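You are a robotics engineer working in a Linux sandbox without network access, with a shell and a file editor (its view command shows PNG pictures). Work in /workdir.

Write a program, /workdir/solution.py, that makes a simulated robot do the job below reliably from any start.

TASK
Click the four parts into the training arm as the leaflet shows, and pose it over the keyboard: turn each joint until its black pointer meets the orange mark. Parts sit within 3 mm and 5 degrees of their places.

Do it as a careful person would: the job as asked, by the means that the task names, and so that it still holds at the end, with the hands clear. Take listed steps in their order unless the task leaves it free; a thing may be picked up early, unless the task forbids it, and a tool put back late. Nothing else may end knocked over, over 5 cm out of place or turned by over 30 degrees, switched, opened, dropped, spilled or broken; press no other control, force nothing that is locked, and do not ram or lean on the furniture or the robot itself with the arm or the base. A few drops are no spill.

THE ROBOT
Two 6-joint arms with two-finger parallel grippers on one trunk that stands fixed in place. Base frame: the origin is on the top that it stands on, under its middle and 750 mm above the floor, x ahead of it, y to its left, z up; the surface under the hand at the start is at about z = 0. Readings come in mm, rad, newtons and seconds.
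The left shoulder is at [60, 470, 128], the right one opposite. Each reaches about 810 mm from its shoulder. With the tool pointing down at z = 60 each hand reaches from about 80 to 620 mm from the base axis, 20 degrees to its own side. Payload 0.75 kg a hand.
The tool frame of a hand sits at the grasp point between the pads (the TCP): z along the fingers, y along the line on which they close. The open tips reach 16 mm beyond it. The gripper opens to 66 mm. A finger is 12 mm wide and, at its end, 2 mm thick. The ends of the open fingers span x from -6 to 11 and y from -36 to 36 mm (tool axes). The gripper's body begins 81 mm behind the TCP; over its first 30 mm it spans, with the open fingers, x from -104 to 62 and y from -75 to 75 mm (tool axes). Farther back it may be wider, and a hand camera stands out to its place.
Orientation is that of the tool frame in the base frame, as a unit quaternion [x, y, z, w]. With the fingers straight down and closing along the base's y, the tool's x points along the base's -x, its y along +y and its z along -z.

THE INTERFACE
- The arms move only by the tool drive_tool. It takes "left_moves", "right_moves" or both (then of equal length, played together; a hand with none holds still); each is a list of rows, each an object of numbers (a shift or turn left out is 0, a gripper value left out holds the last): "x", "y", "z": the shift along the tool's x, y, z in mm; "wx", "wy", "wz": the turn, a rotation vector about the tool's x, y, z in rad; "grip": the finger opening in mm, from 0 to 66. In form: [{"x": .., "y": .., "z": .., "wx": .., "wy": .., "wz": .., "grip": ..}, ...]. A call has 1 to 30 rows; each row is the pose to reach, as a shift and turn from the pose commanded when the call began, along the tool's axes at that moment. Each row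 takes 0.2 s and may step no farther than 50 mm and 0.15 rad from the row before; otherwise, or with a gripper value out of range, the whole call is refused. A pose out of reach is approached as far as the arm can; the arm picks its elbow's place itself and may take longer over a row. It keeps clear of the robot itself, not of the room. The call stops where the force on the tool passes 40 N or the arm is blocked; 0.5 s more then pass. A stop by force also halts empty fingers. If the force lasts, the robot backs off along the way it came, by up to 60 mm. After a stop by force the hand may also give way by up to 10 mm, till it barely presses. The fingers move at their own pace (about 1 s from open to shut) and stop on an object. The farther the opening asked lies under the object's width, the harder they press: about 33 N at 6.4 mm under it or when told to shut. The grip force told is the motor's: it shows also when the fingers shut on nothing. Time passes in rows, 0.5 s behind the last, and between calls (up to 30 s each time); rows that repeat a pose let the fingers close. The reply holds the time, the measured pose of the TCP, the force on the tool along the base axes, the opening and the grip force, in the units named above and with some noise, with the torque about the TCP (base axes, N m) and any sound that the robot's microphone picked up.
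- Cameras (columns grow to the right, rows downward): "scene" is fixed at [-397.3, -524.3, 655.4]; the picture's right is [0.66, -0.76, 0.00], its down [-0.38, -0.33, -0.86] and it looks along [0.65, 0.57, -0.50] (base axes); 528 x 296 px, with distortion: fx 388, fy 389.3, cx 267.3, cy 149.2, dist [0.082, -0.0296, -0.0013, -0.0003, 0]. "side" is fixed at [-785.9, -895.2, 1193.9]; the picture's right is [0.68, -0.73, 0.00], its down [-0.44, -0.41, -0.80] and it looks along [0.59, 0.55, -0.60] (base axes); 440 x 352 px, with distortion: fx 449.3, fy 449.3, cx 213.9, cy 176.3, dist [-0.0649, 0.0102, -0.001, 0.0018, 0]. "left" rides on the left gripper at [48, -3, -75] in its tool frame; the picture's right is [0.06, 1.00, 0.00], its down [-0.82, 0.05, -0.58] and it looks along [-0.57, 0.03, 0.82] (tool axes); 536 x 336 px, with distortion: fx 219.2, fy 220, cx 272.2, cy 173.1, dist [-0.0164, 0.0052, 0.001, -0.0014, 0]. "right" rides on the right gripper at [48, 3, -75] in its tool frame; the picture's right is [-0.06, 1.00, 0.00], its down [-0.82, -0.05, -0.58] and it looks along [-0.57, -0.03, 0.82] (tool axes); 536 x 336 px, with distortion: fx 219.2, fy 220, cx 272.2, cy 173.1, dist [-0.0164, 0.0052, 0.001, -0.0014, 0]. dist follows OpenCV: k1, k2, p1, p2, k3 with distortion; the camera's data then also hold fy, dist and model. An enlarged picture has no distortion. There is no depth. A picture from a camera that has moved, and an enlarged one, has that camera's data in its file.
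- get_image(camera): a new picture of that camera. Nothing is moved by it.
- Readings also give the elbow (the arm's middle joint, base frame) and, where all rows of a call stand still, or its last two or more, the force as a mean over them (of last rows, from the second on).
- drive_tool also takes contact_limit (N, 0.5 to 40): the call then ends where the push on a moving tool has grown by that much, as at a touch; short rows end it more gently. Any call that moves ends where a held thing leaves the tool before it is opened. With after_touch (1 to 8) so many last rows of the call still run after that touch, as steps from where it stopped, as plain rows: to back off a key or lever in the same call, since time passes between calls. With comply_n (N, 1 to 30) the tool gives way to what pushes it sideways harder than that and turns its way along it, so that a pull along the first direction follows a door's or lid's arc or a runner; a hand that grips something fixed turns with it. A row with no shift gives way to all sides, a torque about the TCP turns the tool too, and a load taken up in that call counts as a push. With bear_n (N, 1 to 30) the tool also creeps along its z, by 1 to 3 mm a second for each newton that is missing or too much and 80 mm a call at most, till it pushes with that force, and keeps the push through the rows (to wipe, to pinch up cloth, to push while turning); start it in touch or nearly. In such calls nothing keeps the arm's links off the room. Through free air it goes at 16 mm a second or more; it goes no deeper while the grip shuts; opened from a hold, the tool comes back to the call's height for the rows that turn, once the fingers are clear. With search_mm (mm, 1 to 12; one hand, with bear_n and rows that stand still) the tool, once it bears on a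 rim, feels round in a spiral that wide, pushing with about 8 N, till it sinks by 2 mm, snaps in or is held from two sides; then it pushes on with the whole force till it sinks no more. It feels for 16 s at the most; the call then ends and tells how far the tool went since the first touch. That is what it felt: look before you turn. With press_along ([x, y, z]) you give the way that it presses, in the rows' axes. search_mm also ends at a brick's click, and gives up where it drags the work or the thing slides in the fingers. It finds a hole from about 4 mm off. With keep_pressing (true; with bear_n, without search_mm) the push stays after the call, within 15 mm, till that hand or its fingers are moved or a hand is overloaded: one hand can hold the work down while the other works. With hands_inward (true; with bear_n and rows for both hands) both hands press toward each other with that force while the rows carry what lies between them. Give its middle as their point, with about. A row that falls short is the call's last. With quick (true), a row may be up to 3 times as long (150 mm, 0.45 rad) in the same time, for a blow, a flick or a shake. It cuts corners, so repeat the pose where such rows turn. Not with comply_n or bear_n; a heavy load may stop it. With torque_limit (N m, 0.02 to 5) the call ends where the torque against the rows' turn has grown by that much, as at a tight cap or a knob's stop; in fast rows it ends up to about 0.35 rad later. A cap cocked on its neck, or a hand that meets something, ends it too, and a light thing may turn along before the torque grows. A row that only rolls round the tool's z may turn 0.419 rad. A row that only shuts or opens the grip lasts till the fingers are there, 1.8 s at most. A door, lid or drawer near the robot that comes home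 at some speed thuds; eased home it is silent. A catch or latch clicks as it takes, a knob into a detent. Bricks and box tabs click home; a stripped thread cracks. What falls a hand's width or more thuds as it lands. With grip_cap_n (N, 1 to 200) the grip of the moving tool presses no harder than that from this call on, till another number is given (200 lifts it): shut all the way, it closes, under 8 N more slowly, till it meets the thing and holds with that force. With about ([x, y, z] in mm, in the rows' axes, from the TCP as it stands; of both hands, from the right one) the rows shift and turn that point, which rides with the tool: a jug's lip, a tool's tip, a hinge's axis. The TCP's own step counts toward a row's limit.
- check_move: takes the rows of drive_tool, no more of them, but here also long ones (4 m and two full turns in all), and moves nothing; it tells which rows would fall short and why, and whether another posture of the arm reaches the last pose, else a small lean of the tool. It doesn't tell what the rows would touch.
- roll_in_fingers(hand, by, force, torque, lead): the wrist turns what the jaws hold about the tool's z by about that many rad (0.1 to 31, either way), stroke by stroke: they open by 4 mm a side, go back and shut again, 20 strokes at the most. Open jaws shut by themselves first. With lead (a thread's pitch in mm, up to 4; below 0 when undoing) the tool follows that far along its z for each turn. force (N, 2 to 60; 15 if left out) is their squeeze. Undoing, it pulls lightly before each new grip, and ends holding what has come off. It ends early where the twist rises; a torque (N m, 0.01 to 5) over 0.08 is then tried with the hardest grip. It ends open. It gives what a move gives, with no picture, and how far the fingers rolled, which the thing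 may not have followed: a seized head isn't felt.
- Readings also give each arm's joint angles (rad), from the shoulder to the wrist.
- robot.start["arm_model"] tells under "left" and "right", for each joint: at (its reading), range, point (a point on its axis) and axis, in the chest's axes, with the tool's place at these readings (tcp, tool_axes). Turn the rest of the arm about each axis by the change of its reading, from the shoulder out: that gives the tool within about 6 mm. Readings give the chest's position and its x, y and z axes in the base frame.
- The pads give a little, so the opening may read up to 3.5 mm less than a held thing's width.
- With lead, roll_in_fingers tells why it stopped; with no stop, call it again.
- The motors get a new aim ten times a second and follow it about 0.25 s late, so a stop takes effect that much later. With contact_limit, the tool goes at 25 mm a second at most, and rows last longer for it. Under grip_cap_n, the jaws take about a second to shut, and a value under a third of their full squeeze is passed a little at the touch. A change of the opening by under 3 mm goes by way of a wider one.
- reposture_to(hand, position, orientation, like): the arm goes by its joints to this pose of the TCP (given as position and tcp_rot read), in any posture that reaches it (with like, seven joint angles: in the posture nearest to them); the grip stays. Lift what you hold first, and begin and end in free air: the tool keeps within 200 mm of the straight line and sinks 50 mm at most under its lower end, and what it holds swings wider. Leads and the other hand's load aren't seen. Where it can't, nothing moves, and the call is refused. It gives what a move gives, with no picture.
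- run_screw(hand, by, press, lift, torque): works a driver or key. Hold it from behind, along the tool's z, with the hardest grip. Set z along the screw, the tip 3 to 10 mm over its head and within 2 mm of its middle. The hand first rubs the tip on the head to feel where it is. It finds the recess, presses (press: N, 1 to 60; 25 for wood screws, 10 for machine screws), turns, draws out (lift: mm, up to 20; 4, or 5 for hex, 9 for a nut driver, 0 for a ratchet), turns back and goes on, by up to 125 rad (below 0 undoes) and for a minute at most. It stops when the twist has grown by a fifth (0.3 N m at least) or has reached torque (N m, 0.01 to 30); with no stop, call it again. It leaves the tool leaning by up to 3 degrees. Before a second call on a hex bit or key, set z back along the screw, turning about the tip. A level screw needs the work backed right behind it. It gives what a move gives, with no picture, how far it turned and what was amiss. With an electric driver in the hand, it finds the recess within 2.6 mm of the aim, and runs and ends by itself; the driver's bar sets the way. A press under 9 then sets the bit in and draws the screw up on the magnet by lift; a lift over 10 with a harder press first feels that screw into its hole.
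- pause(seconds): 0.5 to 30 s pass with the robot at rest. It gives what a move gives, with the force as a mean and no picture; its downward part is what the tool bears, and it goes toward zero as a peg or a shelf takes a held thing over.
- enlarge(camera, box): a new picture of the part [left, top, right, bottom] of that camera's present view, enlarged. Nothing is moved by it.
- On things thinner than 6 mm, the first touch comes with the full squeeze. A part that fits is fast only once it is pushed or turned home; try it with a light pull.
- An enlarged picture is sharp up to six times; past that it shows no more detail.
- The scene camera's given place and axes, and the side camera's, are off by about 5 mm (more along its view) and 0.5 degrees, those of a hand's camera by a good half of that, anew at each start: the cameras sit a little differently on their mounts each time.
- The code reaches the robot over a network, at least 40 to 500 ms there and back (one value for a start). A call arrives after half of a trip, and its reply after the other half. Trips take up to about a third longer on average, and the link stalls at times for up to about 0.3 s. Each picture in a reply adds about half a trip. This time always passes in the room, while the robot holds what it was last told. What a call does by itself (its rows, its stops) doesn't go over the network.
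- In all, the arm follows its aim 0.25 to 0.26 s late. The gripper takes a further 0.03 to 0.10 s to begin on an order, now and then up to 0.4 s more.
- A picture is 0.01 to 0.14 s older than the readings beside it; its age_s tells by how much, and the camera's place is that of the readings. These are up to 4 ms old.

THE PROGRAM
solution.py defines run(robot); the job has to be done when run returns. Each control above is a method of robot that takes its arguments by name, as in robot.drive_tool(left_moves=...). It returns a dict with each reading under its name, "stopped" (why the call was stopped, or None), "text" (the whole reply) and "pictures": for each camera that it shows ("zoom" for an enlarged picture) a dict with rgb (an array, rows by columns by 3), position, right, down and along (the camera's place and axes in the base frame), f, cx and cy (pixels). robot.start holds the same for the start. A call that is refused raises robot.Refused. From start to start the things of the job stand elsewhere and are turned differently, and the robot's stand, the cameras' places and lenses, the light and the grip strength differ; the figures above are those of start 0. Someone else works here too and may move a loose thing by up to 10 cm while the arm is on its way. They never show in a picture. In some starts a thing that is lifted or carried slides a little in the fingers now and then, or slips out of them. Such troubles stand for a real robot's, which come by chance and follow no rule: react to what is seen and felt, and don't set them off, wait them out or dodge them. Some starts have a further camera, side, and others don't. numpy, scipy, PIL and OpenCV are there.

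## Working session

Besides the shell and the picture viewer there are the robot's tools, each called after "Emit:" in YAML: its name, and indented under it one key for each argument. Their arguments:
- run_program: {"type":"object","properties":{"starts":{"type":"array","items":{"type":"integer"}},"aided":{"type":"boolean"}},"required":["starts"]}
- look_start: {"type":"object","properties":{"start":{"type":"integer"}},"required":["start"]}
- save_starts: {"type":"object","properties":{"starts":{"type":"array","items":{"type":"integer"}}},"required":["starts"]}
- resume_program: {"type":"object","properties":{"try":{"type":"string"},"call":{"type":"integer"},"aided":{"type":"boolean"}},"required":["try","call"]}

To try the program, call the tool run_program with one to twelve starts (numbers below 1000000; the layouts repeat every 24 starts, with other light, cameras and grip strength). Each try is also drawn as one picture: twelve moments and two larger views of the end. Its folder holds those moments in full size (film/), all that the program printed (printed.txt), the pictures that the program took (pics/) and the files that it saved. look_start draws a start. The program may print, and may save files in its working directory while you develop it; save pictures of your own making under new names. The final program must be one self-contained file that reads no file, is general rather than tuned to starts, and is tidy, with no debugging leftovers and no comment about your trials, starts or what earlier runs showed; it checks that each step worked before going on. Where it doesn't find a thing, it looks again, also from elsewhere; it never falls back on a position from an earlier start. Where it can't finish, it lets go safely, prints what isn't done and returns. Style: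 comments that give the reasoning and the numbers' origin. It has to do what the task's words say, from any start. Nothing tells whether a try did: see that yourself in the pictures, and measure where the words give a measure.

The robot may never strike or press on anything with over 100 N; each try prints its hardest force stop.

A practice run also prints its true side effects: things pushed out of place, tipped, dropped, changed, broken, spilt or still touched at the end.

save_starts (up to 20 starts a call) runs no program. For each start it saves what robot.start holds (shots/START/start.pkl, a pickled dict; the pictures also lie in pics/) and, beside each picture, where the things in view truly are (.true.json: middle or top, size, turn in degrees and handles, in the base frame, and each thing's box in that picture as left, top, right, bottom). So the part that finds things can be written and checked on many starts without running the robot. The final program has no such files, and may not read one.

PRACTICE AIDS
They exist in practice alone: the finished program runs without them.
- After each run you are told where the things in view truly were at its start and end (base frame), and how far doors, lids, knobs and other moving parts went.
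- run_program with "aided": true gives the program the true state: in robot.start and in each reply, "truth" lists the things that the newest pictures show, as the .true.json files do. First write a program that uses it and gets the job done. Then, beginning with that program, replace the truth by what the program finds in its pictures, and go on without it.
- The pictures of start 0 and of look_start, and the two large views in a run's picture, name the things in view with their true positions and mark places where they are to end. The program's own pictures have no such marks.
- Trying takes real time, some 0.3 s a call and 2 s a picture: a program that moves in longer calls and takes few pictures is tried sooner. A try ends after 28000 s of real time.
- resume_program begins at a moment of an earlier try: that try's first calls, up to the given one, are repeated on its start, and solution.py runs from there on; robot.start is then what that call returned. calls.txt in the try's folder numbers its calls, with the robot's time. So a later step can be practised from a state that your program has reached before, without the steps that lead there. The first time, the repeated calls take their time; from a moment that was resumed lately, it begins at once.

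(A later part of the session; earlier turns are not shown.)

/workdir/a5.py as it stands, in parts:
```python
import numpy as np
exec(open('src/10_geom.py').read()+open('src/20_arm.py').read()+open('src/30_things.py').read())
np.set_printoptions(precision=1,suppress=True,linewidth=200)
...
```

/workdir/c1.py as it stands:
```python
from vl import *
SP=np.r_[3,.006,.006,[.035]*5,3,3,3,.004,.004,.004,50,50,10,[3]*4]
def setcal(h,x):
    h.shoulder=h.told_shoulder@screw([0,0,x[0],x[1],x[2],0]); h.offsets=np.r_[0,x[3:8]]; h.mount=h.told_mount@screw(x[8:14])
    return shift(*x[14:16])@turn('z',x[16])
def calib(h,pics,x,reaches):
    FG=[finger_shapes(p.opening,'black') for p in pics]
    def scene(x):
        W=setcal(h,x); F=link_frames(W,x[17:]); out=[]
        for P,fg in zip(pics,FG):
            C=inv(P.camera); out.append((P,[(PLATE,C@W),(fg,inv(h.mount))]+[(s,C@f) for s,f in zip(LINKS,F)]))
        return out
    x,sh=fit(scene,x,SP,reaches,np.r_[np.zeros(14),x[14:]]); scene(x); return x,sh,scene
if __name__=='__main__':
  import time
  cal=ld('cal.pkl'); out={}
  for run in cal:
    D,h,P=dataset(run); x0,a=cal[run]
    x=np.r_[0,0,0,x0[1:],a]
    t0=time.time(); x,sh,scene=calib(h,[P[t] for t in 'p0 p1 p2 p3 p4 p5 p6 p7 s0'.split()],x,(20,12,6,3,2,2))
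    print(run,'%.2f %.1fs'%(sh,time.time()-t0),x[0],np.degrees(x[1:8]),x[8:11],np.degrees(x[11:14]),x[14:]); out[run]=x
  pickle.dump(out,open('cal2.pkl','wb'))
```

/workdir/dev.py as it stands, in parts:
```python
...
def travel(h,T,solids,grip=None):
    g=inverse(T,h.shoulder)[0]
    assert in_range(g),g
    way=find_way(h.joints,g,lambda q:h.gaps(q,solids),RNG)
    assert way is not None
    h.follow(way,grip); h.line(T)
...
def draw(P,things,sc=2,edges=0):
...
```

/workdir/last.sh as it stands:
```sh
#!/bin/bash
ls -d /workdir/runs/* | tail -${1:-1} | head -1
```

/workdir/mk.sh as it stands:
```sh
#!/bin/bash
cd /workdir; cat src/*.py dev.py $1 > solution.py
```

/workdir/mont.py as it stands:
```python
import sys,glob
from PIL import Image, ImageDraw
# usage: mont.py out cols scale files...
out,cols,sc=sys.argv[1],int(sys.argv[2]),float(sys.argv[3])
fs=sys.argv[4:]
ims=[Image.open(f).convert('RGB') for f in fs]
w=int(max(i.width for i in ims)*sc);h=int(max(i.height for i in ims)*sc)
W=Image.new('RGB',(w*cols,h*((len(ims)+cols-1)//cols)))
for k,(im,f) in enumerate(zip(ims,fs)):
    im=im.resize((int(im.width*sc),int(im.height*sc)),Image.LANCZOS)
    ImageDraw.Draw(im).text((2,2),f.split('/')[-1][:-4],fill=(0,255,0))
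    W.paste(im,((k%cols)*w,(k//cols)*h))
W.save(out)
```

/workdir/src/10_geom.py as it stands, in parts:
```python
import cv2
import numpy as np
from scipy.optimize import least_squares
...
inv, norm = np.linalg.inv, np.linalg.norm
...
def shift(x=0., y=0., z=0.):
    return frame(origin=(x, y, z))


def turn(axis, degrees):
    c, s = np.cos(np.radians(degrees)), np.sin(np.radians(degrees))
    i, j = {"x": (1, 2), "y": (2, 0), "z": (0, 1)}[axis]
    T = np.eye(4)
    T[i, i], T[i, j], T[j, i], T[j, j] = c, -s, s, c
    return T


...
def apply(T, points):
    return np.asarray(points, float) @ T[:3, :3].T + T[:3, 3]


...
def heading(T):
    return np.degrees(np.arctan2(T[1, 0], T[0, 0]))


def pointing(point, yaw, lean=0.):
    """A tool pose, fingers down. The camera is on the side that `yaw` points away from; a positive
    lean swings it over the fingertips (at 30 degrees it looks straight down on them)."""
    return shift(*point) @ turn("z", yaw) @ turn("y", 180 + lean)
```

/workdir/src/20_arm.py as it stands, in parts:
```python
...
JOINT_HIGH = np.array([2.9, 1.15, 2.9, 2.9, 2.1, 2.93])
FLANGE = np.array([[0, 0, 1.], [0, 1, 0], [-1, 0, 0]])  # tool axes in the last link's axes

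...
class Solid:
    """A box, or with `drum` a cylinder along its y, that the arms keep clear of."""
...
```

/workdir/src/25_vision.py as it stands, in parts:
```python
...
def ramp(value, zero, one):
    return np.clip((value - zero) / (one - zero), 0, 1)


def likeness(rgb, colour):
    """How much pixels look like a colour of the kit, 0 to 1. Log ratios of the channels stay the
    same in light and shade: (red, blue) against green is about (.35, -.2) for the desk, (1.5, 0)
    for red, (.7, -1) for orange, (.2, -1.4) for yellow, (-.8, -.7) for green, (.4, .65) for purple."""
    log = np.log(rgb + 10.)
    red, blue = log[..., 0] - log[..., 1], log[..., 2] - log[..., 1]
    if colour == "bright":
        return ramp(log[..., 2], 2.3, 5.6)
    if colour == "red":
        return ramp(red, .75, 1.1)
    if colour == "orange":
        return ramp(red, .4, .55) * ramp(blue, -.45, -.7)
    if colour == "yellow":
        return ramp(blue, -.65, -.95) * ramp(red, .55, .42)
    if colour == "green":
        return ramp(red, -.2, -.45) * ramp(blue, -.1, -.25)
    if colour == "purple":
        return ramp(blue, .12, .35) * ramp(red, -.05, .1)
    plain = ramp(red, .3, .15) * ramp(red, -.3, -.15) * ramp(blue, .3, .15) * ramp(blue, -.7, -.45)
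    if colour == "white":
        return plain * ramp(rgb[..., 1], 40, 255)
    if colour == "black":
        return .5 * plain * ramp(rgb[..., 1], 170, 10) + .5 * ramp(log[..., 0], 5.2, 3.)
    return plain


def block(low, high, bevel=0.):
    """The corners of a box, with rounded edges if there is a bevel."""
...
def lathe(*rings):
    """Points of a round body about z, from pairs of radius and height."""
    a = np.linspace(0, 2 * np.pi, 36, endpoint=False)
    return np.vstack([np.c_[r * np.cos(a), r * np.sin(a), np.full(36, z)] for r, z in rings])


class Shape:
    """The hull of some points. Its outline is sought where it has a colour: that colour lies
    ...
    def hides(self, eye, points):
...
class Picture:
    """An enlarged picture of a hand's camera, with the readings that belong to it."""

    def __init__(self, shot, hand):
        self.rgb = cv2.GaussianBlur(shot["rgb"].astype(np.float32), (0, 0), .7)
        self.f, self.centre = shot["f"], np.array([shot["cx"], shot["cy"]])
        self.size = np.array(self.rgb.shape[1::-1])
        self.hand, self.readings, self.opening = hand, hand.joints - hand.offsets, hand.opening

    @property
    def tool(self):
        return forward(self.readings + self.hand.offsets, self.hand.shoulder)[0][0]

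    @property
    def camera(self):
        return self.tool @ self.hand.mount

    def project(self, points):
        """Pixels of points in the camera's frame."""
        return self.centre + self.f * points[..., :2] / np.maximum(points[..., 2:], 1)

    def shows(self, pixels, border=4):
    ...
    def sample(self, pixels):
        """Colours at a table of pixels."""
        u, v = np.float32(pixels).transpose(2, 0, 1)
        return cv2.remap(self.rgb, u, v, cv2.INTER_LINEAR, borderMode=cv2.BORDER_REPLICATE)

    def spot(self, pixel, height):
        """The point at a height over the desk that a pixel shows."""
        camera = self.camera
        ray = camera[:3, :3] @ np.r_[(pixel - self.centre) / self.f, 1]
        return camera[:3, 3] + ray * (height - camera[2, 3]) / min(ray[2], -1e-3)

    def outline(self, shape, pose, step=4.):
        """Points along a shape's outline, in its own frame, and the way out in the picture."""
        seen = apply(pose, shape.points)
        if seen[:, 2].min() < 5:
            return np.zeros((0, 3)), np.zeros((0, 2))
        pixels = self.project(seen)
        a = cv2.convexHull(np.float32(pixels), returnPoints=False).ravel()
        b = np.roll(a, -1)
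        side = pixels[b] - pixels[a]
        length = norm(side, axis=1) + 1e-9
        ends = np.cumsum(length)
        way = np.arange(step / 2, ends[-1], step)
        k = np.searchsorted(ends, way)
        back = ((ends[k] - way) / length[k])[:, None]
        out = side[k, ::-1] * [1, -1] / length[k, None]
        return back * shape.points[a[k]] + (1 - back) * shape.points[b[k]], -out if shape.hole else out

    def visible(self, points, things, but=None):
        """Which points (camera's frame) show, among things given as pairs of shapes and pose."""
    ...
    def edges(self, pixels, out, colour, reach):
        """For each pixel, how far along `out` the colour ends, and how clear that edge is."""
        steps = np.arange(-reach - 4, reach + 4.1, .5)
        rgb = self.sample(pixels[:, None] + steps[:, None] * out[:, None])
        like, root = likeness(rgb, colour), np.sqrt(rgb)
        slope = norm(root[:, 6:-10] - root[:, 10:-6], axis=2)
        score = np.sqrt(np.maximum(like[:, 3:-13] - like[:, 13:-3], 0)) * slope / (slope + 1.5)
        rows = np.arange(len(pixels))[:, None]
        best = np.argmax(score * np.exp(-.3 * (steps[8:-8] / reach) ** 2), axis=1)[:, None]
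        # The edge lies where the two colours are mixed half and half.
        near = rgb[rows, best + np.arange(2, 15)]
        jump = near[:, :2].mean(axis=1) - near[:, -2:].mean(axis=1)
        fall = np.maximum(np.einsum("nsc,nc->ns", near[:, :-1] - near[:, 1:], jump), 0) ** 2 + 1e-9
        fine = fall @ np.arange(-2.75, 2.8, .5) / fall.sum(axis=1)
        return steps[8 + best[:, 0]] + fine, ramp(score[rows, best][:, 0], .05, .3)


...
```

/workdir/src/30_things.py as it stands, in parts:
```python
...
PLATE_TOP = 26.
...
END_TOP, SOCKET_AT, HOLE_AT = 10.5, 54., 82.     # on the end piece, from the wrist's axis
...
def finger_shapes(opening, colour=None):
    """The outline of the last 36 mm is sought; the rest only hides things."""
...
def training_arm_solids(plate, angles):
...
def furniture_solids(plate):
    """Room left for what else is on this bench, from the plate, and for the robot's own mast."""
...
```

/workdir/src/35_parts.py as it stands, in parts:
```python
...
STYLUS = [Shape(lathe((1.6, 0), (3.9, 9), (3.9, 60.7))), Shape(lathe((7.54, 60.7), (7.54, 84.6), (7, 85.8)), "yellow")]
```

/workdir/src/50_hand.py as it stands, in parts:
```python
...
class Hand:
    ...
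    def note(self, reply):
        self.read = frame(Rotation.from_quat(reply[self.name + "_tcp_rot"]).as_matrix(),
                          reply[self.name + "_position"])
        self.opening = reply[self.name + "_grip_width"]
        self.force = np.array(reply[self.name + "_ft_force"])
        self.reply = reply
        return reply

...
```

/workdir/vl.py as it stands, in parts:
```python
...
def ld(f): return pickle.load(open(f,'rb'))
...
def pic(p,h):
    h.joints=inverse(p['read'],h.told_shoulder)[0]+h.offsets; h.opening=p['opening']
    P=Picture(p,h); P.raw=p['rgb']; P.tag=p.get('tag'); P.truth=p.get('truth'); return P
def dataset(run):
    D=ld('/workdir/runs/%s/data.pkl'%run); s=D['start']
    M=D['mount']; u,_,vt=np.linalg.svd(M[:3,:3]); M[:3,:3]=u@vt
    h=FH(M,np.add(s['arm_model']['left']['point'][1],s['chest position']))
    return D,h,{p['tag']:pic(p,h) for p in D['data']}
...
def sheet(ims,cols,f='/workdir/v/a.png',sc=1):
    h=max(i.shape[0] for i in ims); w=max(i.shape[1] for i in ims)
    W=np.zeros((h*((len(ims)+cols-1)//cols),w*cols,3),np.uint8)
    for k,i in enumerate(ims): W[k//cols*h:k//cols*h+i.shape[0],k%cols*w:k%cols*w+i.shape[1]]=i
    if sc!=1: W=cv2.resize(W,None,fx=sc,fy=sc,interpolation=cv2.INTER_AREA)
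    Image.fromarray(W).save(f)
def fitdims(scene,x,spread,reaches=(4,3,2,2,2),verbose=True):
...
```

View /workdir/v/a.png

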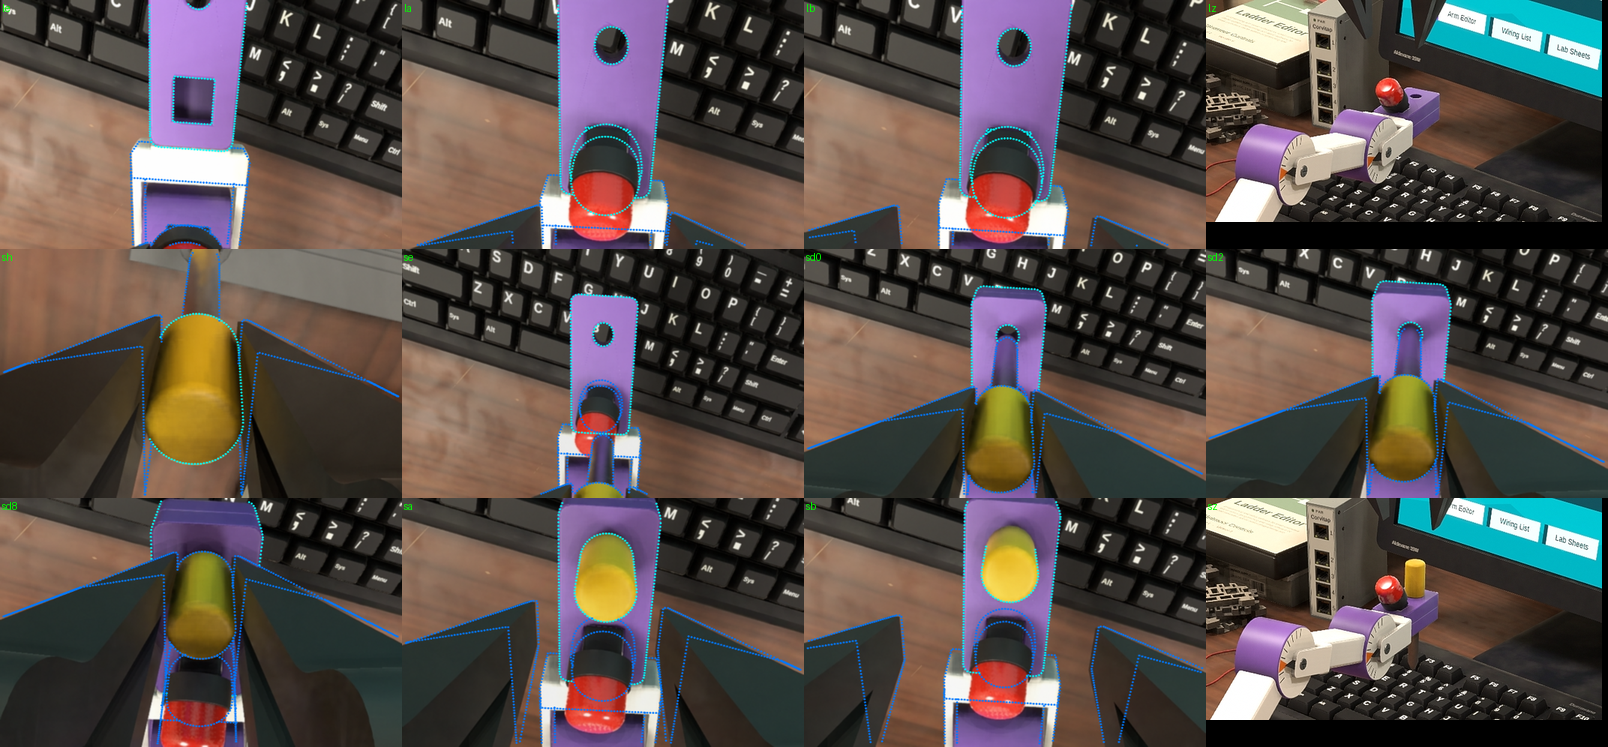

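```bash
cd /workdir && cat > e17.py <<'E'
def run(robot):
    L=Hand(robot,'left')
    W=shift(170,210,0)
    sol=training_arm_solids(W,[15,60,-44,-45])+furniture_solids(W)
    travel(L,pointing((440,380,200),215,0),sol,grip=18)
    def series(name,act,n=14,q=False):
        P=[L.read[:3,3]]; Q=[L.joints]
        for k in range(n): L.note(act(k)); P.append(L.read[:3,3]); Q.append(L.joints)
        P=np.array(P); print(name); print((P-P[0]).T[:,1:])
        if q: print(((np.array(Q)-Q[0])*1e3).T[:5,1:])
    D=lambda rows,**o:robot.drive_tool(left_moves=rows,**o)
    series('pause',lambda k:robot.pause(seconds=[1,1,2,4,8,16,30,30][k]),8)
    for n in (1,10):
        series('tilt .7 in %d'%n,lambda k:D([{'wy':.0035*(j+1)/n} for j in range(n)],about=[0,0,-200]),12,True)
    for n in (1,10,25):
        series('z 2 in %d'%n,lambda k:D([{'z':2*(j+1)/n} for j in range(n)]),12,n==25)
    series('y .5 in 10',lambda k:D([{'y':.05*(j+1)} for j in range(10)]),16)
    series('z .25 single',lambda k:D([{'z':.25}]),24)
    print('\n'*3000)
E
./mk.sh e17.py
```

```text
(no output)
```

Emit:
resume_program:
  try: "016_start0"
  call: 100

```text
start 0: the program ran to its end; ended at 463 s after 112 calls; force stops 0; side effects: none; picture: runs/031_start0/film.png
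truly, at the start (base frame, mm): battery pack middle [152.0, -51.0, 18.0], turned -7.0 degrees; radio receiver middle [282.0, 144.0, 25.0], turned 177.0 degrees; signal lamp middle [366.0, 90.0, 16.0], turned 40.0 degrees; stylus middle [307.0, 53.0, 63.0], turned 2.0 degrees; usb stick middle [372.0, -192.0, 154.0], turned -177.0 degrees; training arm elbow middle [192.0, 274.0, 166.0], turned to 45.0 degrees (shut -75.0, open 45.0); training arm wrist middle [192.0, 348.0, 145.0], turned to -45.0 degrees (shut -75.0, open 75.0); training arm shoulder middle [192.0, 210.0, 196.0], turned to 0.0 degrees (shut -30.0, open 75.0); left mouse button middle [322.0, -44.0, 23.0], slid to -0.0 (shut 0.0, open 1.0); scroll wheel middle [325.0, -59.0, 22.0], turned to -0.0 degrees (shut 0.0, open 360.0); right mouse button middle [318.0, -73.0, 23.0], slid to -0.0 (shut 0.0, open 1.0); disc tray middle [451.0, -214.0, 262.0], slid to 0.0 (shut 0.0, open 130.0); mouse middle [295.0, -55.0, 18.0], turned -98.0 degrees; keypad point key middle [469.0, 21.0, 20.0], slid to -0.0 (shut 0.0, open 4.0); keypad enter key middle [479.0, 2.0, 21.0], slid to -0.0 (shut 0.0, open 4.0); keypad zero key middle [468.0, 49.0, 20.0], slid to -0.0 (shut 0.0, open 4.0)
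truly, at the end (base frame, mm): battery pack middle [152.0, -51.0, 18.0], turned -7.0 degrees; radio receiver middle [282.0, 144.0, 25.0], turned 177.0 degrees; signal lamp middle [366.0, 90.0, 16.0], turned 40.0 degrees; stylus middle [307.0, 53.0, 63.0], turned 2.0 degrees; left shift key middle [479.0, 400.0, 22.0], slid to -0.0 (shut 0.0, open 4.0); left system key middle [460.0, 380.0, 20.0], slid to -0.0 (shut 0.0, open 4.0); left control key middle [460.0, 406.0, 20.0], slid to -0.0 (shut 0.0, open 4.0); letter z key middle [480.0, 369.0, 22.0], slid to -0.0 (shut 0.0, open 4.0); letter a key middle [498.0, 379.0, 23.0], slid to -0.0 (shut 0.0, open 4.0); left alt key middle [461.0, 356.0, 20.0], slid to -0.0 (shut 0.0, open 4.0); letter x key middle [480.0, 350.0, 22.0], slid to -0.0 (shut 0.0, open 4.0); letter s key middle [499.0, 360.0, 23.0], slid to -0.0 (shut 0.0, open 4.0); letter q key middle [517.0, 384.0, 24.0], slid to -0.0 (shut 0.0, open 4.0); training arm wrist middle [457.0, 281.0, 161.0], turned to -44.9 degrees (shut -75.0, open 75.0); tab key middle [517.0, 408.0, 24.0], slid to -0.0 (shut 0.0, open 4.0); letter w key middle [518.0, 365.0, 24.0], slid to -0.0 (shut 0.0, open 4.0)
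truly, parts that move: training arm elbow turns from -75 (shut) to 45 (open) degrees: 45 at the start, -44.7 to 45 on the way, -44.7 at the end; training arm wrist turns from -75 (shut) to 75 (open) degrees: -45 at the start, -45 to -44.9 on the way, -44.9 at the end; training arm shoulder turns from -30 (shut) to 75 (open) degrees: 0 at the start, 0 to 59.6 on the way, 59.6 at the end; left mouse button slides from 0 (shut) to 1 (open) mm: -0 at the start, -0 to -0 on the way, -0 at the end; scroll wheel turns from 0 (shut) to 360 (open) degrees: -0 at the start, -0 to -0 on the way, -0 at the end; right mouse button slides from 0 (shut) to 1 (open) mm: -0 at the start, -0 to -0 on the way, -0 at the end; disc tray slides from 0 (shut) to 130 (open) mm: 0 at the start, 0 to 0 on the way, 0 at the end; keypad point key slides from 0 (shut) to 4 (open) mm: -0 at the start, -0 to -0 on the way, -0 at the end
```

```bash
cd /workdir && d=$(./last.sh); grep . $d/printed.txt | cut -c1-190
```

```text
pause
[[-0.2 -0.3 -0.5 -0.7 -0.7 -0.9 -1.  -0.9]
 [ 0.1  0.2  0.4  0.7  1.   1.3  1.4  1.6]
 [-0.5 -0.9 -1.4 -1.8 -2.7 -3.7 -4.2 -4.6]]
tilt .7 in 1
[[ 0.   0.2  0.7  0.7  1.2  1.7  3.1  4.3  4.6  5.5  5.9  6.1]
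 [ 0.   1.6  2.1  2.   2.3  2.5  3.   3.1  3.3  3.8  3.8  4.2]
 [ 0.   0.3  0.3  0.  -0.1  0.   0.1  0.1  0.1  0.1  0.1  0.2]]
[[  0.   -0.5   0.   -0.2  -0.6  -0.8  -0.7  -0.3  -0.7  -0.8  -1.6  -1.4]
 [  0.   -0.2  -1.3  -1.1  -0.1  -1.    1.5   4.2   2.7   3.7   2.7   3.7]
 [  0.   -0.7   0.7   1.5   0.5   1.3  -2.3  -5.8  -3.8  -5.   -3.6  -5.2]
 [  0.    8.9  11.   11.   13.7  15.8  19.5  20.5  22.6  26.4  28.4  30.1]
 [  0.    1.5  -2.2  -3.2  -3.9  -7.3  -8.6  -9.5 -13.5 -15.7 -19.5 -17.9]]
tilt .7 in 10
[[ 1.7  1.8  2.7  3.4  4.3  4.3  5.   5.9  6.   6.8  6.9  7.3]
 [ 0.6  0.6  0.8  1.   2.6  2.5  2.7  3.   3.   3.2  3.6  3.5]
 [ 0.1  0.   0.  -0.1  0.2  0.1  0.   0.1  0.   0.1  0.1  0. ]]
[[  1.3   1.3   0.8   0.7   1.5   1.2  -0.3  -0.1  -0.   -0.1   0.1   0.4]
 [ -0.2   0.2  -0.5  -0.7   0.7   0.8   0.2   0.6   1.    1.1   1.8   1.4]
 [  0.   -0.1   0.9   1.6  -1.1  -0.9   0.5  -0.2  -0.4  -0.7  -1.6  -0.6]
 [  2.4   2.4   5.4   7.5  14.7  14.7  19.6  21.6  21.6  23.7  25.4  24.7]
 [ -7.8  -8.  -13.5 -17.4 -16.6 -16.9 -21.8 -24.8 -25.1 -28.3 -27.1 -30.4]]
z 2 in 1
[[  1.4   1.6   2.    1.6   2.2   2.8   2.4   2.3   3.1   2.6   2.6   3.7]
 [  0.   -0.1  -0.3   0.1   0.   -0.1   0.    0.1  -0.2   0.    0.2   0. ]
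 [  0.1  -1.6  -3.5  -4.6  -5.9  -7.1  -9.4 -11.8 -14.1 -15.8 -17.7 -18.9]]
z 2 in 10
[[ -0.5  -0.8  -0.1   0.1   0.3   0.9  -0.5   0.    0.1   0.3   0.7   0.9]
 [  0.9   1.1   1.1   1.2   1.3   1.2   1.5   1.7   1.7   1.8   2.1   2. ]
 [ -2.1  -5.6  -6.8  -8.3 -10.9 -12.4 -15.8 -16.9 -18.  -19.8 -22.8 -24.4]]
z 2 in 25
[[ -0.1  -0.3   0.    0.4   0.3   0.7   0.6   1.    0.9   1.1   1.2   1.8]
 [  0.1   0.5   0.6   0.8   1.    0.9   1.    1.4   1.6   1.7   1.6   1.7]
 [ -3.7  -6.1  -7.2  -8.4 -10.8 -11.9 -15.3 -17.4 -18.4 -20.1 -22.2 -24.6]]
[[ -0.6   0.3   0.7   1.5   1.9   2.8   2.6   4.2   3.7   4.1   4.3   5.3]
 [  5.7   6.6   8.3  10.3  11.8  13.3  17.5  18.5  19.6  21.6  22.2  27.2]
 [  4.8  11.8  13.3  14.7  21.   22.6  28.6  34.5  36.6  39.6  46.2  47.5]
 [  1.6   1.7   1.7   1.8   1.9   0.1   1.    0.3   2.2   2.3   1.7   0.6]
 [ -5.  -12.9 -16.1 -19.6 -27.3 -31.6 -39.  -48.7 -50.8 -55.9 -65.8 -70.5]]
y .5 in 10
[[-0.1 -0.2 -0.2 -0.6 -0.3 -0.3 -0.1  0.2  0.7  1.2  1.1  1.5  1.5  2.3  2.3  2.2]
 [ 0.1  0.1  0.3  0.3  0.   0.  -0.2 -0.4 -0.8 -1.  -1.1 -1.2 -2.3 -3.  -3.2 -3.5]
 [-0.4 -0.9 -1.6 -2.1 -2.4 -2.3 -2.3 -2.4 -2.4 -2.3 -2.4 -2.6 -3.7 -3.6 -3.6 -3.4]]
z .25 single
[[ 0.1  0.2  0.3  0.8  0.9  0.9  1.   1.   1.   1.1  1.7  1.7  1.7  1.6  1.7  1.7  1.7  1.8  1.8  1.8  1.8  2.4  2.4  2.6]
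 [-0.1 -0.2 -0.3 -0.3 -0.4 -0.5 -0.5 -0.6 -0.6 -0.6 -0.9 -1.  -1.  -1.  -1.  -1.1 -1.  -1.1 -1.1 -1.1 -1.1 -1.6 -1.6 -1.7]
 [ 0.3  0.3  0.4  0.1  0.1  0.   0.   0.  -0.1 -0.1 -0.1 -0.2 -0.3 -0.4 -0.5 -0.6 -0.4 -0.4 -0.5 -0.6 -0.7 -1.2 -1.4 -1.5]]
```

```bash
cd /workdir && python3 mont.py v/a.png 3 1 runs/020_start21/s{0,1,2,3,4,5}.png runs/020_start14/s{1,2,3}.png
```

```text
(no output)
```

View /workdir/v/a.png

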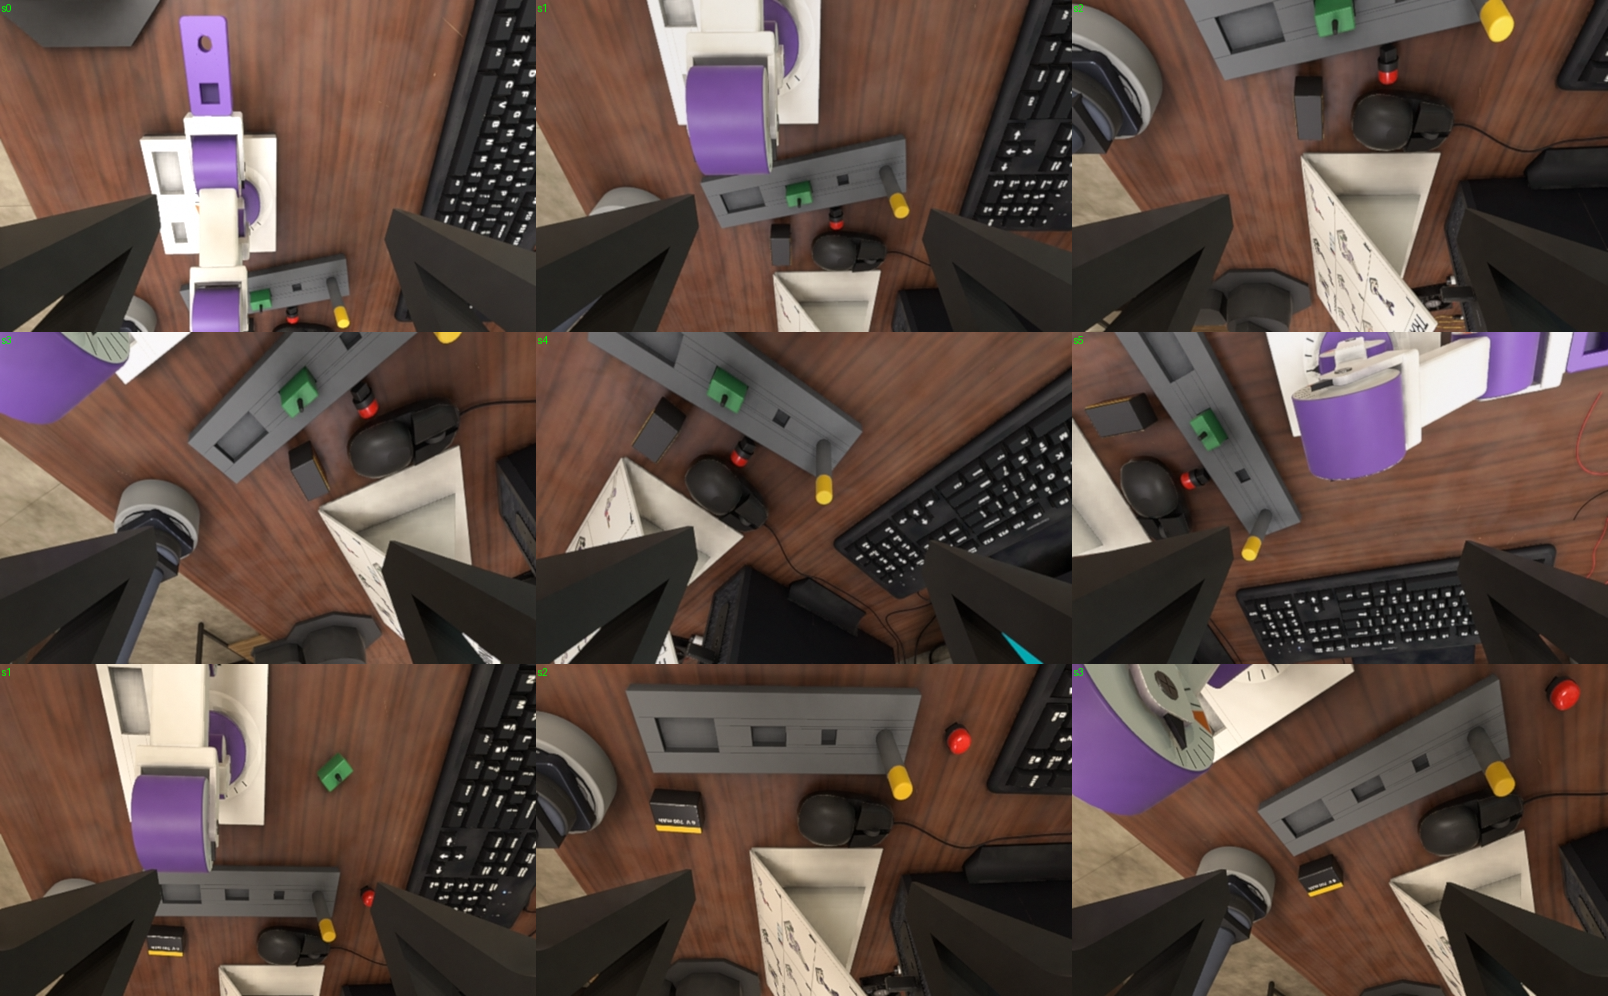

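```bash
cd /workdir && cat > t.py <<'E'
from c1 import *
cal=ld('cal2.pkl'); V=[]
for run in cal:
    D,h,P=dataset(run); W=setcal(h,cal[run]); t=D['truth']['stylus']
    R=W@shift(-170,-D['y0'])@shift(*t['centre'][:2])@turn('z',t['yaw'])@shift(-100)
    V.append((R,W,cal[run][17:],[P[k] for k in ('s1','s2','s3','s4','sty0','sty1')],D))
def rack(d):
    a,b,z,tx,r,tz=d
    return [Shape(block((-a,-b,0),(a,b,z)),'plain'),Shape(apply(shift(tx),lathe((r,z),(r,tz))),'plain')]
n=6
def scene(x):
    sh=rack(x[:n]); out=[]
    for i,(R,W,a,ps,D) in enumerate(V):
        y=x[n+3*i:n+3*i+3]; T=R@shift(*y[:2])@turn('z',y[2])
        for p in ps:
            C=inv(p.camera); out.append((p,[(sh,C@T),([Shape(s.points) for s in STYLUS],C@T@shift(100,0,20)),(finger_shapes(p.opening),inv(p.hand.mount))]))
    return out
x,sd=fitdims(scene,np.r_[125,35,20,100,7,80,np.zeros(12)],np.r_[[3]*6,[3,3,2]*4],(10,6,4,3,2,2)); print(x,sd[:n])
Z=scene(x); sheet([draw(*Z[i],1) for i in (1,3,4,5,7,10)],3)
for R,W,a,ps,D in V:
    print([ (k,t['centre'],t.get('size')) for k,t in D['truth'].items() if 'rack' in k or k=='mouse' or 'leaf' in k])
E
python3 t.py
```

```text
share 0.75 median 0.29
[124.62  34.46  16.7   99.75   7.98  77.73   0.13   1.01  -0.57   0.72   1.36  -0.42   0.08   0.5   -0.    -0.26   0.79   0.08] [0.09 0.08 0.19 0.15 0.03 1.05]
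[('mouse', [295.0, -55.0, 18.0], [62.0, 114.0, 36.0]), ('training arm leaflet', [265.0, -285.0, 115.0], [360.0, 173.0, 231.0]), ('arm kit rack', [207.0, 50.0, 40.0], [250.0, 70.0, 80.0])]
[('arm kit rack', [235.0, 126.0, 40.0], [250.0, 70.0, 80.0]), ('mouse', [295.0, -5.0, 18.0], [62.0, 114.0, 36.0])]
[('mouse', [295.0, -55.0, 18.0], [62.0, 114.0, 36.0]), ('training arm leaflet', [265.0, -285.0, 115.0], [360.0, 173.0, 231.0]), ('arm kit rack', [220.0, 37.0, 40.0], [250.0, 70.0, 80.0])]
[('mouse', [295.0, -55.0, 18.0], [62.0, 114.0, 36.0]), ('training arm leaflet', [265.0, -285.0, 115.0], [360.0, 173.0, 231.0]), ('arm kit rack', [230.0, 54.0, 40.0], [250.0, 70.0, 80.0])]
```

View /workdir/v/a.png

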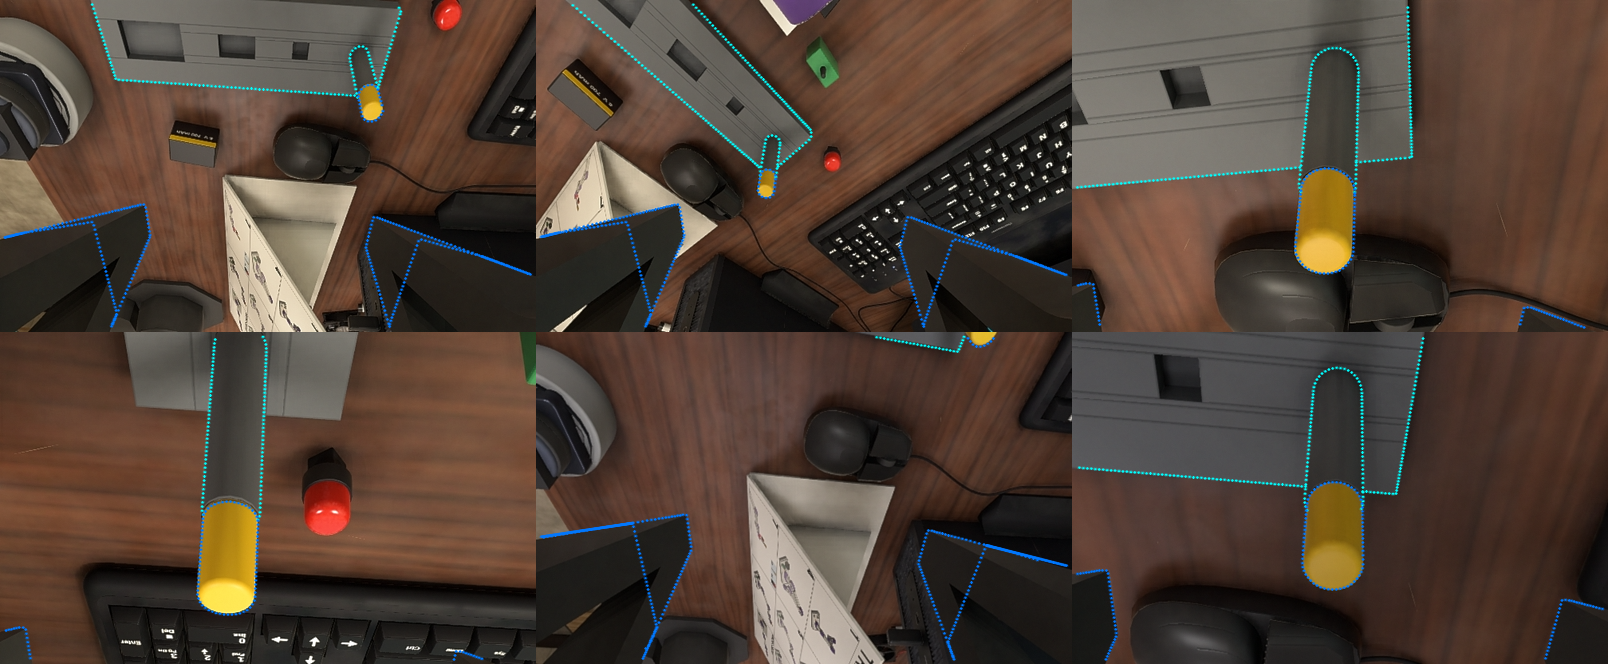

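```bash
cd /workdir && python3 - <<'E'
s=open('src/25_vision.py').read()
s=s.replace('''    if colour == "bright":
        return ramp(log[..., 2], 2.3, 5.6)
''','''    if colour == "bright":
        return ramp(log[..., 2], 2.3, 5.6)
    if colour == "any":
        return np.ones_like(red)
''')
s=s.replace('''        score = np.sqrt(np.maximum(like[:, 3:-13] - like[:, 13:-3], 0)) * slope / (slope + 1.5)
''','''        change = .3 if colour == "any" else np.maximum(like[:, 3:-13] - like[:, 13:-3], 0)
        score = np.sqrt(change) * slope / (slope + 1.5)
''')
s+='''

def unsought(shapes):
    """The same shapes, only to hide others."""
    shapes = [copy(shape) for shape in shapes]
    for shape in shapes:
        shape.colour = None
    return shapes


CELL = 3.       # mm, of the maps of the desk


def desk_map(pictures, hiding, height, measure):
    """A level over the desk as the pictures show it: the cells' places, the mean of measure(rgb)
    over the pictures in which no `hiding` thing (shapes and pose) is in the way, and their number."""
    cells = np.stack(np.meshgrid(np.arange(-90, 640, CELL), np.arange(-330, 560, CELL), height, indexing="ij"),
                     axis=-1)[:, :, 0]
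    total, count = np.zeros((2,) + cells.shape[:2], np.float32)
    for picture in pictures:
        back = inv(picture.camera)
        seen = apply(back, cells)
        things = [picture.fingers] + [(shapes, back @ pose) for shapes, pose in hiding]
        shown = picture.visible(seen.reshape(-1, 3), things).reshape(count.shape)
        if shown.any():
            total[shown] += measure(picture.sample(picture.project(seen))[shown])
            count += shown
    return cells, total / np.maximum(count, 1), count


def find_slab(cells, evidence, half, yaws):
    """Where a rectangle lies on a map of evidence for (above 0) and against it: pose and merit."""
    steps = np.arange(-60, 61) * CELL
    around = np.stack(np.meshgrid(steps, steps, 0, indexing="ij"), axis=-1)[:, :, 0]
    best = None, -np.inf
    for yaw in yaws:
        beyond = (np.abs(apply(turn("z", -yaw), around)[..., :2]) - half).max(axis=-1)
        stencil = np.float32(beyond < -3) - ((beyond > 3) & (beyond < 25))
        merit = cv2.filter2D(np.float32(evidence), -1, stencil, borderType=cv2.BORDER_CONSTANT)
        merit /= np.abs(stencil).sum()
        if merit.max() > best[1]:
            best = shift(*cells.reshape(-1, 3)[merit.argmax(), :2]) @ turn("z", yaw), merit.max()
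    return best


def stencils(picture, shapes, pose, scale):
    """How a thing would show (pose in the camera's frame) in the picture scaled down: a mask for
    each colour, one for the thing with a rim round it, and where their corner lies."""
    eye = inv(pose)[:3, 3]
    outlines = [picture.project(apply(pose, shape.points)) * scale for shape in shapes]
    corner = np.floor(np.vstack(outlines).min(axis=0)) - 7
    canvas = np.zeros(np.int32(np.vstack(outlines).max(axis=0) - corner + 8)[::-1], np.uint8)
    middles = [shape.points.mean(axis=0) for shape in shapes]
    for k in sorted(range(len(shapes)), key=lambda k: (shapes[k].planes is None, -norm(middles[k] - eye))):
        if shapes[k].planes is not None or not shapes[0].hides(eye, middles[k][None])[0]:
            cv2.fillConvexPoly(canvas, cv2.convexHull(np.int32((outlines[k] - corner) * 8)), k + 1, shift=3)
    masks = {colour: np.float32(np.isin(canvas, [k + 1 for k, s in enumerate(shapes) if s.colour == colour]))
             for colour in {shape.colour for shape in shapes} - {None, "any"}}
    return masks, cv2.dilate(canvas, np.ones((11, 11))) > 0, corner


def match(pictures, shapes, poses, middle, shifts):
    """Of these poses, each with any of these shifts, the one whose colours the pictures bear out
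    best. The bright colours count threefold: shadows and other things are black too."""
    merit = np.zeros((len(poses), len(shifts)))
    for picture in pictures:
        back = inv(picture.camera)
        scale = min(1., apply(back @ poses[0], middle)[2] / picture.f)     # a pixel to the mm
        rgb = cv2.resize(picture.rgb, None, fx=scale, fy=scale, interpolation=cv2.INTER_AREA)
        likes = {shape.colour: np.float32(likeness(rgb, shape.colour)) for shape in shapes}
        for k, pose in enumerate(poses):
            masks, window, corner = stencils(picture, shapes, back @ pose, scale)
            at = picture.project(apply(back, apply(pose, middle) + np.r_[[[0, 0, 0]], shifts])) * scale
            u, v = np.int32(np.round(at[1:] - at[0] + corner)).T + np.array(window.shape[::-1])[:, None] // 2
            inside = (u >= 0) & (u < rgb.shape[1]) & (v >= 0) & (v < rgb.shape[0])
            for colour, mask in masks.items():
                stencil = np.float32((mask - mask[window].mean()) * window)
                answer = cv2.filter2D(likes[colour], -1, stencil / (norm(stencil) + 1e-6))[v[inside], u[inside]]
                merit[k, inside] += answer * np.abs(answer) * (1 if colour == "black" else 3)
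    k, j = np.unravel_index(merit.argmax(), merit.shape)
    return shift(*shifts[j]) @ poses[k]
'''
s=s.replace('''        self.hand, self.readings, self.opening = hand, hand.joints - hand.offsets, hand.opening
''','''        self.hand, self.readings = hand, hand.joints - hand.offsets
        self.finger_shapes = finger_shapes(hand.opening)
''')
s=s.replace('''    def project(self, points):''','''    @property
    def fingers(self):
        return self.finger_shapes, inv(self.hand.mount)

    def project(self, points):''')
a=s.index('    def spot(self, pixel, height):'); b=s.index('    def outline(self')
s=s[:a]+s[b:]
open('src/25_vision.py','w').write(s)
s=open('src/10_geom.py').read()
s=s.replace("import cv2\n","from copy import copy\nfrom itertools import product\n\nimport cv2\n")
open('src/10_geom.py','w').write(s)
E
cat > src/35_parts.py <<'E'


RACK = [Shape(block((-124.6, -34.5, 0), (124.6, 34.5, 17)), "plain"),
        Shape(apply(shift(100), lathe((8, 17), (8, 80))))]      # the tube that the stylus stands in


def solids_of(name, shapes, pose):
    return [Solid(name, pose, shape.points.min(axis=0), shape.points.max(axis=0))
            for shape in shapes if shape.planes is not None]


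class Part:
    """colour: the bright one that tells it from other things. middle: the height of what is looked at.
    rests: the ways it may lie. holds: where the fingertips go (a height on its axis, how far they
    reach past that, the frame whose y they close along, the width there).
    seat: its place on the plate or, if `in_hand_of_arm`, on the end piece. depth: how far it goes
    in. turns: the turns that leave it the same."""

    def __init__(self, name, shapes, colour, middle, rests, holds, on_end, seat, depth, turns):
        self.name, self.shapes, self.colour, self.middle = name, shapes, colour, np.array([0, 0, middle])
        self.on_end, self.seat, self.depth = on_end, seat, depth
        self.turns = [turn("z", degrees) for degrees in turns]
        points = np.vstack([shape.points for shape in shapes])
        self.top = np.array([0, 0, points[:, 2].max()])
        rests = [rest @ shift(*-self.middle) for rest in rests]
        self.rests = [shift(z=-apply(rest, points)[:, 2].min()) @ rest for rest in rests]
        grasps = [(shift(z=z) @ across @ turn("y", lean) @ turn("z", flip) @ shift(-TIP[0], 0, past - TIP[2]), width)
                  for z, past, across, width in holds for lean in range(0, 360, 5) for flip in (0, 180)]
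        self.grasps, self.widths = map(np.array, zip(*grasps))
        self.points = np.vstack([list(product(*map(np.linspace, shape.points.min(axis=0), shape.points.max(axis=0),
                                                   (2, 2, 4)))) for shape in shapes if shape.planes is not None])
        self.pose = None        # where it was last seen
        self.clicked = False


def kit():
    """The four parts in the leaflet's order. Every socket leaves 0.5 mm a side."""
    upright, along_x, along_z = np.eye(4), turn("z", 90), turn("x", 90)
    all_round = [turn("z", degrees) for degrees in range(0, 180, 30)]
    radio = Part("radio receiver",
                 [Shape(block((-15, -7.9, 0), (15, 7.9, 34.5), 1.5), "green"),
                  Shape(lathe((2.7, 34.5), (1.9, 50)), "black")], "green", 18,
                 [upright, turn("x", 90), turn("y", 90)],
                 [(25, 6, along_x, 30), (18, 3, along_x, 30), (20, 5, upright, 16)],
                 False, shift(-50, -42, PLATE_TOP - 12) @ turn("z", 90), 12, (0, 180))
    battery = Part("battery pack",
                   [Shape(block((-24.8, -13.7, 0), (24.8, 13.7, 36.3), 1.6), "black")] +
                   [Shape(block((-24, y, 27.8), (24, y, 35.5))[:4], "yellow") for y in (-13.8, 13.8)], "yellow", 18,
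                   [upright, turn("x", 90), turn("y", 90), turn("x", 180)],
                   [(25, 6, along_x, 50), (18, 5, along_x, 50), (18, 5, upright, 28), (18, 5, along_z, 36)],
                   False, shift(-50, 36, PLATE_TOP - 12) @ turn("z", 90), 12, (0, 180))
    lamp = Part("signal lamp",
                [Shape(block((-5.9, -5.9, 0), (5.9, 5.9, 10), .6), "black"), Shape(lathe((9.8, 10), (9.8, 18.4)), "black"),
                 Shape(lathe((8.9, 18.4), (8.9, 26.5), (8.5, 29.2), (5, 31)), "red")], "red", 18,
                [upright, turn("y", 90), turn("x", 180)], [(15.5, 3.5, across, 19.5) for across in all_round],
                True, shift(SOCKET_AT, 0, END_TOP - 10), 10, range(0, 360, 90))
    stylus = Part("stylus",
                  [Shape(lathe((1.6, 0), (3.9, 9), (3.9, 60.7)), "any"),
                   Shape(lathe((7.54, 60.7), (7.54, 84.6), (7, 85.8)), "yellow")], "yellow", 73,
                  [shift(z=0), turn("y", 86)], [(69, 3.5, across, 15) for across in all_round],
                  True, shift(HOLE_AT, 0, END_TOP - 61.5), 61.5, range(0, 360, 30))
    stylus.rests[0] = shift(z=20)       # it stands only in the rack's tube
    return radio, battery, lamp, stylus
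E
python3 - <<'E'
s=open('/workdir/src/20_arm.py').read()
s=s.replace("FLANGE = np.array","TIP = np.array([2.5, 0, 16])                            # between the fingertips, in tool axes\nFLANGE = np.array")
open('/workdir/src/20_arm.py','w').write(s)
s=open('/workdir/vl.py').read()
s=s.replace("P=Picture(p,h);","P=Picture(p,h); P.opening=p['opening'];")
open('/workdir/vl.py','w').write(s)
E
cat > t.py <<'E'
from c1 import *
import time
cal=ld('cal2.pkl'); ims=[]
def hiders(solids): return [([Shape(block(-s.half,s.half))],s.pose) for s in solids]
for run in cal:
    D,h,P=dataset(run); W=setcal(h,cal[run]); base=W@shift(-170,-D['y0'])
    S=[P['s%d'%k] for k in range(6)]
    H=hiders(training_arm_solids(W,cal[run][17:])+furniture_solids(W))
    t0=time.time()
    cells,m,c=desk_map(S,H,17,lambda rgb:likeness(rgb,'plain'))
    R,merit=find_slab(cells,(m-.5)*(c>0),(125,35),range(-90,90,3)); print(run,'rack',(inv(base)@R)[:2,3],heading(R),merit,'%.1fs'%(time.time()-t0))
    row=[m]
    for part in kit():
        t=D['truth'][part.name]; best=[]
        for z in {round(apply(r,part.middle)[2]/15)*15+5 for r in part.rests}:
            col='black' if 'batt' in part.name else part.colour
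            cells,m,c=desk_map(S,H,z,lambda rgb:likeness(rgb,col))
            w=np.float32(c>0); bl=lambda s:cv2.GaussianBlur(m*w,(0,0),s/CELL)/(cv2.GaussianBlur(w,(0,0),s/CELL)+.15)
            r=9 if 'batt' in part.name else 5
            d=(bl(r)-bl(r*3))*np.minimum(c,2)/2
            pk=np.argwhere((d==cv2.dilate(d,np.ones((15,15))))&(d>.03))
            best+=[(d[i,j],apply(inv(base),cells[i,j])) for i,j in pk]
        if 'batt' in part.name: row.append(m)
        best.sort(key=lambda b:-b[0]); print('  ',part.name,t['centre'],['%.2f %s'%(b[0],np.int32(b[1])) for b in best[:4]])
        ps=[P[k] for k in P if k.startswith(part.name[:3])]
        X=apply(base,best[0][1]); t0=time.time()
        poses=[shift(*X[:2])@turn('z',y)@r for r in part.rests for y in range(0,360,15)]
        sh=np.array(list(product(np.arange(-30,31,1.5),np.arange(-30,31,1.5),(0,7,17,26))))
        T=match(ps,part.shapes,poses,part.middle,sh); B=inv(base)@T
        print('       match',apply(B,part.middle),'yaw %.0f tilt %.0f'%(heading(B),np.degrees(np.arccos(B[2,2]))),'true',t['yaw'],t['tilt'],'%.1fs'%(time.time()-t0))
    ims+=[np.uint8(np.dstack([r]*3)*255) for r in row]
sheet(ims,4)
E
python3 t.py
```

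```text
020_start0 rack [206.5   54.56] 3.0000000000000004 0.44204268 2.0s
   radio receiver [282.0, 144.0, 25.0] ['0.49 [278 144  20]']
       match [282.6 144.9  18. ] yaw 0 tilt 0 true 177.0 0 0.7s
   battery pack [152.0, -51.0, 18.0] ['0.32 [ 402 -145   20]', '0.30 [302 -20  35]', '0.28 [ 399 -130   35]', '0.26 [443  10  20]']
       match [ 372.53 -175.7    18.  ] yaw 0 tilt 0 true -7.0 0 2.2s
   signal lamp [366.0, 90.0, 16.0] ['0.51 [368  91  20]']
       match [365.34  89.77  18.  ] yaw 15 tilt 0 true 40.0 0 0.7s
   stylus [307.0, 53.0, 63.0] ['0.52 [308  52  95]', '0.34 [134 -41  20]', '0.24 [329  16  20]', '0.19 [170  12  95]']
       match [307.01  52.01  93.  ] yaw 15 tilt 0 true 2.0 0 0.3s
020_start9 rack [234.66 128.21] 0.0 0.43907136 1.5s
   radio receiver [293.0, 245.0, 25.0] ['0.50 [289 244  20]']
       match [296.03 256.57  35.  ] yaw 59 tilt 0 true -126.0 0 0.3s
   battery pack [57.0, 116.0, 18.0] ['0.31 [400 -95  20]', '0.29 [299  28  35]', '0.28 [397 -83  35]', '0.26 [443  56  20]']
       match [ 369.95 -125.25   18.  ] yaw -1 tilt 0 true -76.0 0 2.5s
   signal lamp [350.0, 245.0, 16.0] ['0.52 [349 246  20]']
       match [349.92 245.49  18.  ] yaw -1 tilt 0 true -1.0 0 0.7s
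   stylus [334.0, 122.0, 63.0] ['0.53 [333 124  95]', '0.25 [372  99  20]', '0.23 [ 63 124  20]', '0.10 [111 132  95]']
       match [335.1  122.64  93.  ] yaw -1 tilt 0 true -2.0 0 0.3s
020_start14 rack [219.73  41.61] 0.0 0.46922877 1.5s
   radio receiver [318.0, 191.0, 25.0] ['0.50 [315 189  20]']
       match [318.47 191.34  18.  ] yaw 44 tilt 0 true 45.0 0 0.4s
   battery pack [107.0, -43.0, 14.0] ['0.30 [ 405 -144   20]', '0.28 [ 399 -132   35]', '0.27 [302 -19  35]', '0.26 [110 -25  20]']
       match [ 374.83 -174.25   18.  ] yaw -1 tilt 0 true -4.0 90 0.5s
   signal lamp [389.0, 38.0, 16.0] ['0.52 [390  35  20]']
       match [389.2   38.52  18.  ] yaw 59 tilt 0 true -140.0 0 0.6s
   stylus [320.0, 37.0, 63.0] ['0.53 [321  33  95]', '0.41 [ 91 -61  20]', '0.27 [128   1  95]', '0.22 [347  -2  20]']
       match [318.66  36.81  93.  ] yaw 14 tilt 0 true 0.0 0 0.3s
020_start21 rack [229.63  57.11] 12.0 0.4059294 1.5s
   radio receiver [222.0, 52.0, 32.0] ['0.47 [226  54  20]']
       match [222.13  52.61  25.  ] yaw 15 tilt 0 true 12.0 0 0.7s
   battery pack [195.0, -35.0, 18.0] ['0.32 [ 406 -144   20]', '0.29 [301 -20  35]', '0.27 [ 400 -132   35]', '0.26 [196 -11  20]']
       match [ 376.45 -174.01   18.  ] yaw -0 tilt 0 true -91.0 0 1.9s
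   signal lamp [272.0, 4.0, 10.0] ['0.43 [271  -2  20]']
       match [271.59   3.07   9.8 ] yaw -75 tilt 90 true 5.0 91 0.6s
   stylus [328.0, 74.0, 63.0] ['0.51 [328  75  95]', '0.26 [361  45  20]']
       match [327.14  75.03  93.  ] yaw -0 tilt 0 true 12.0 0 0.3s
```

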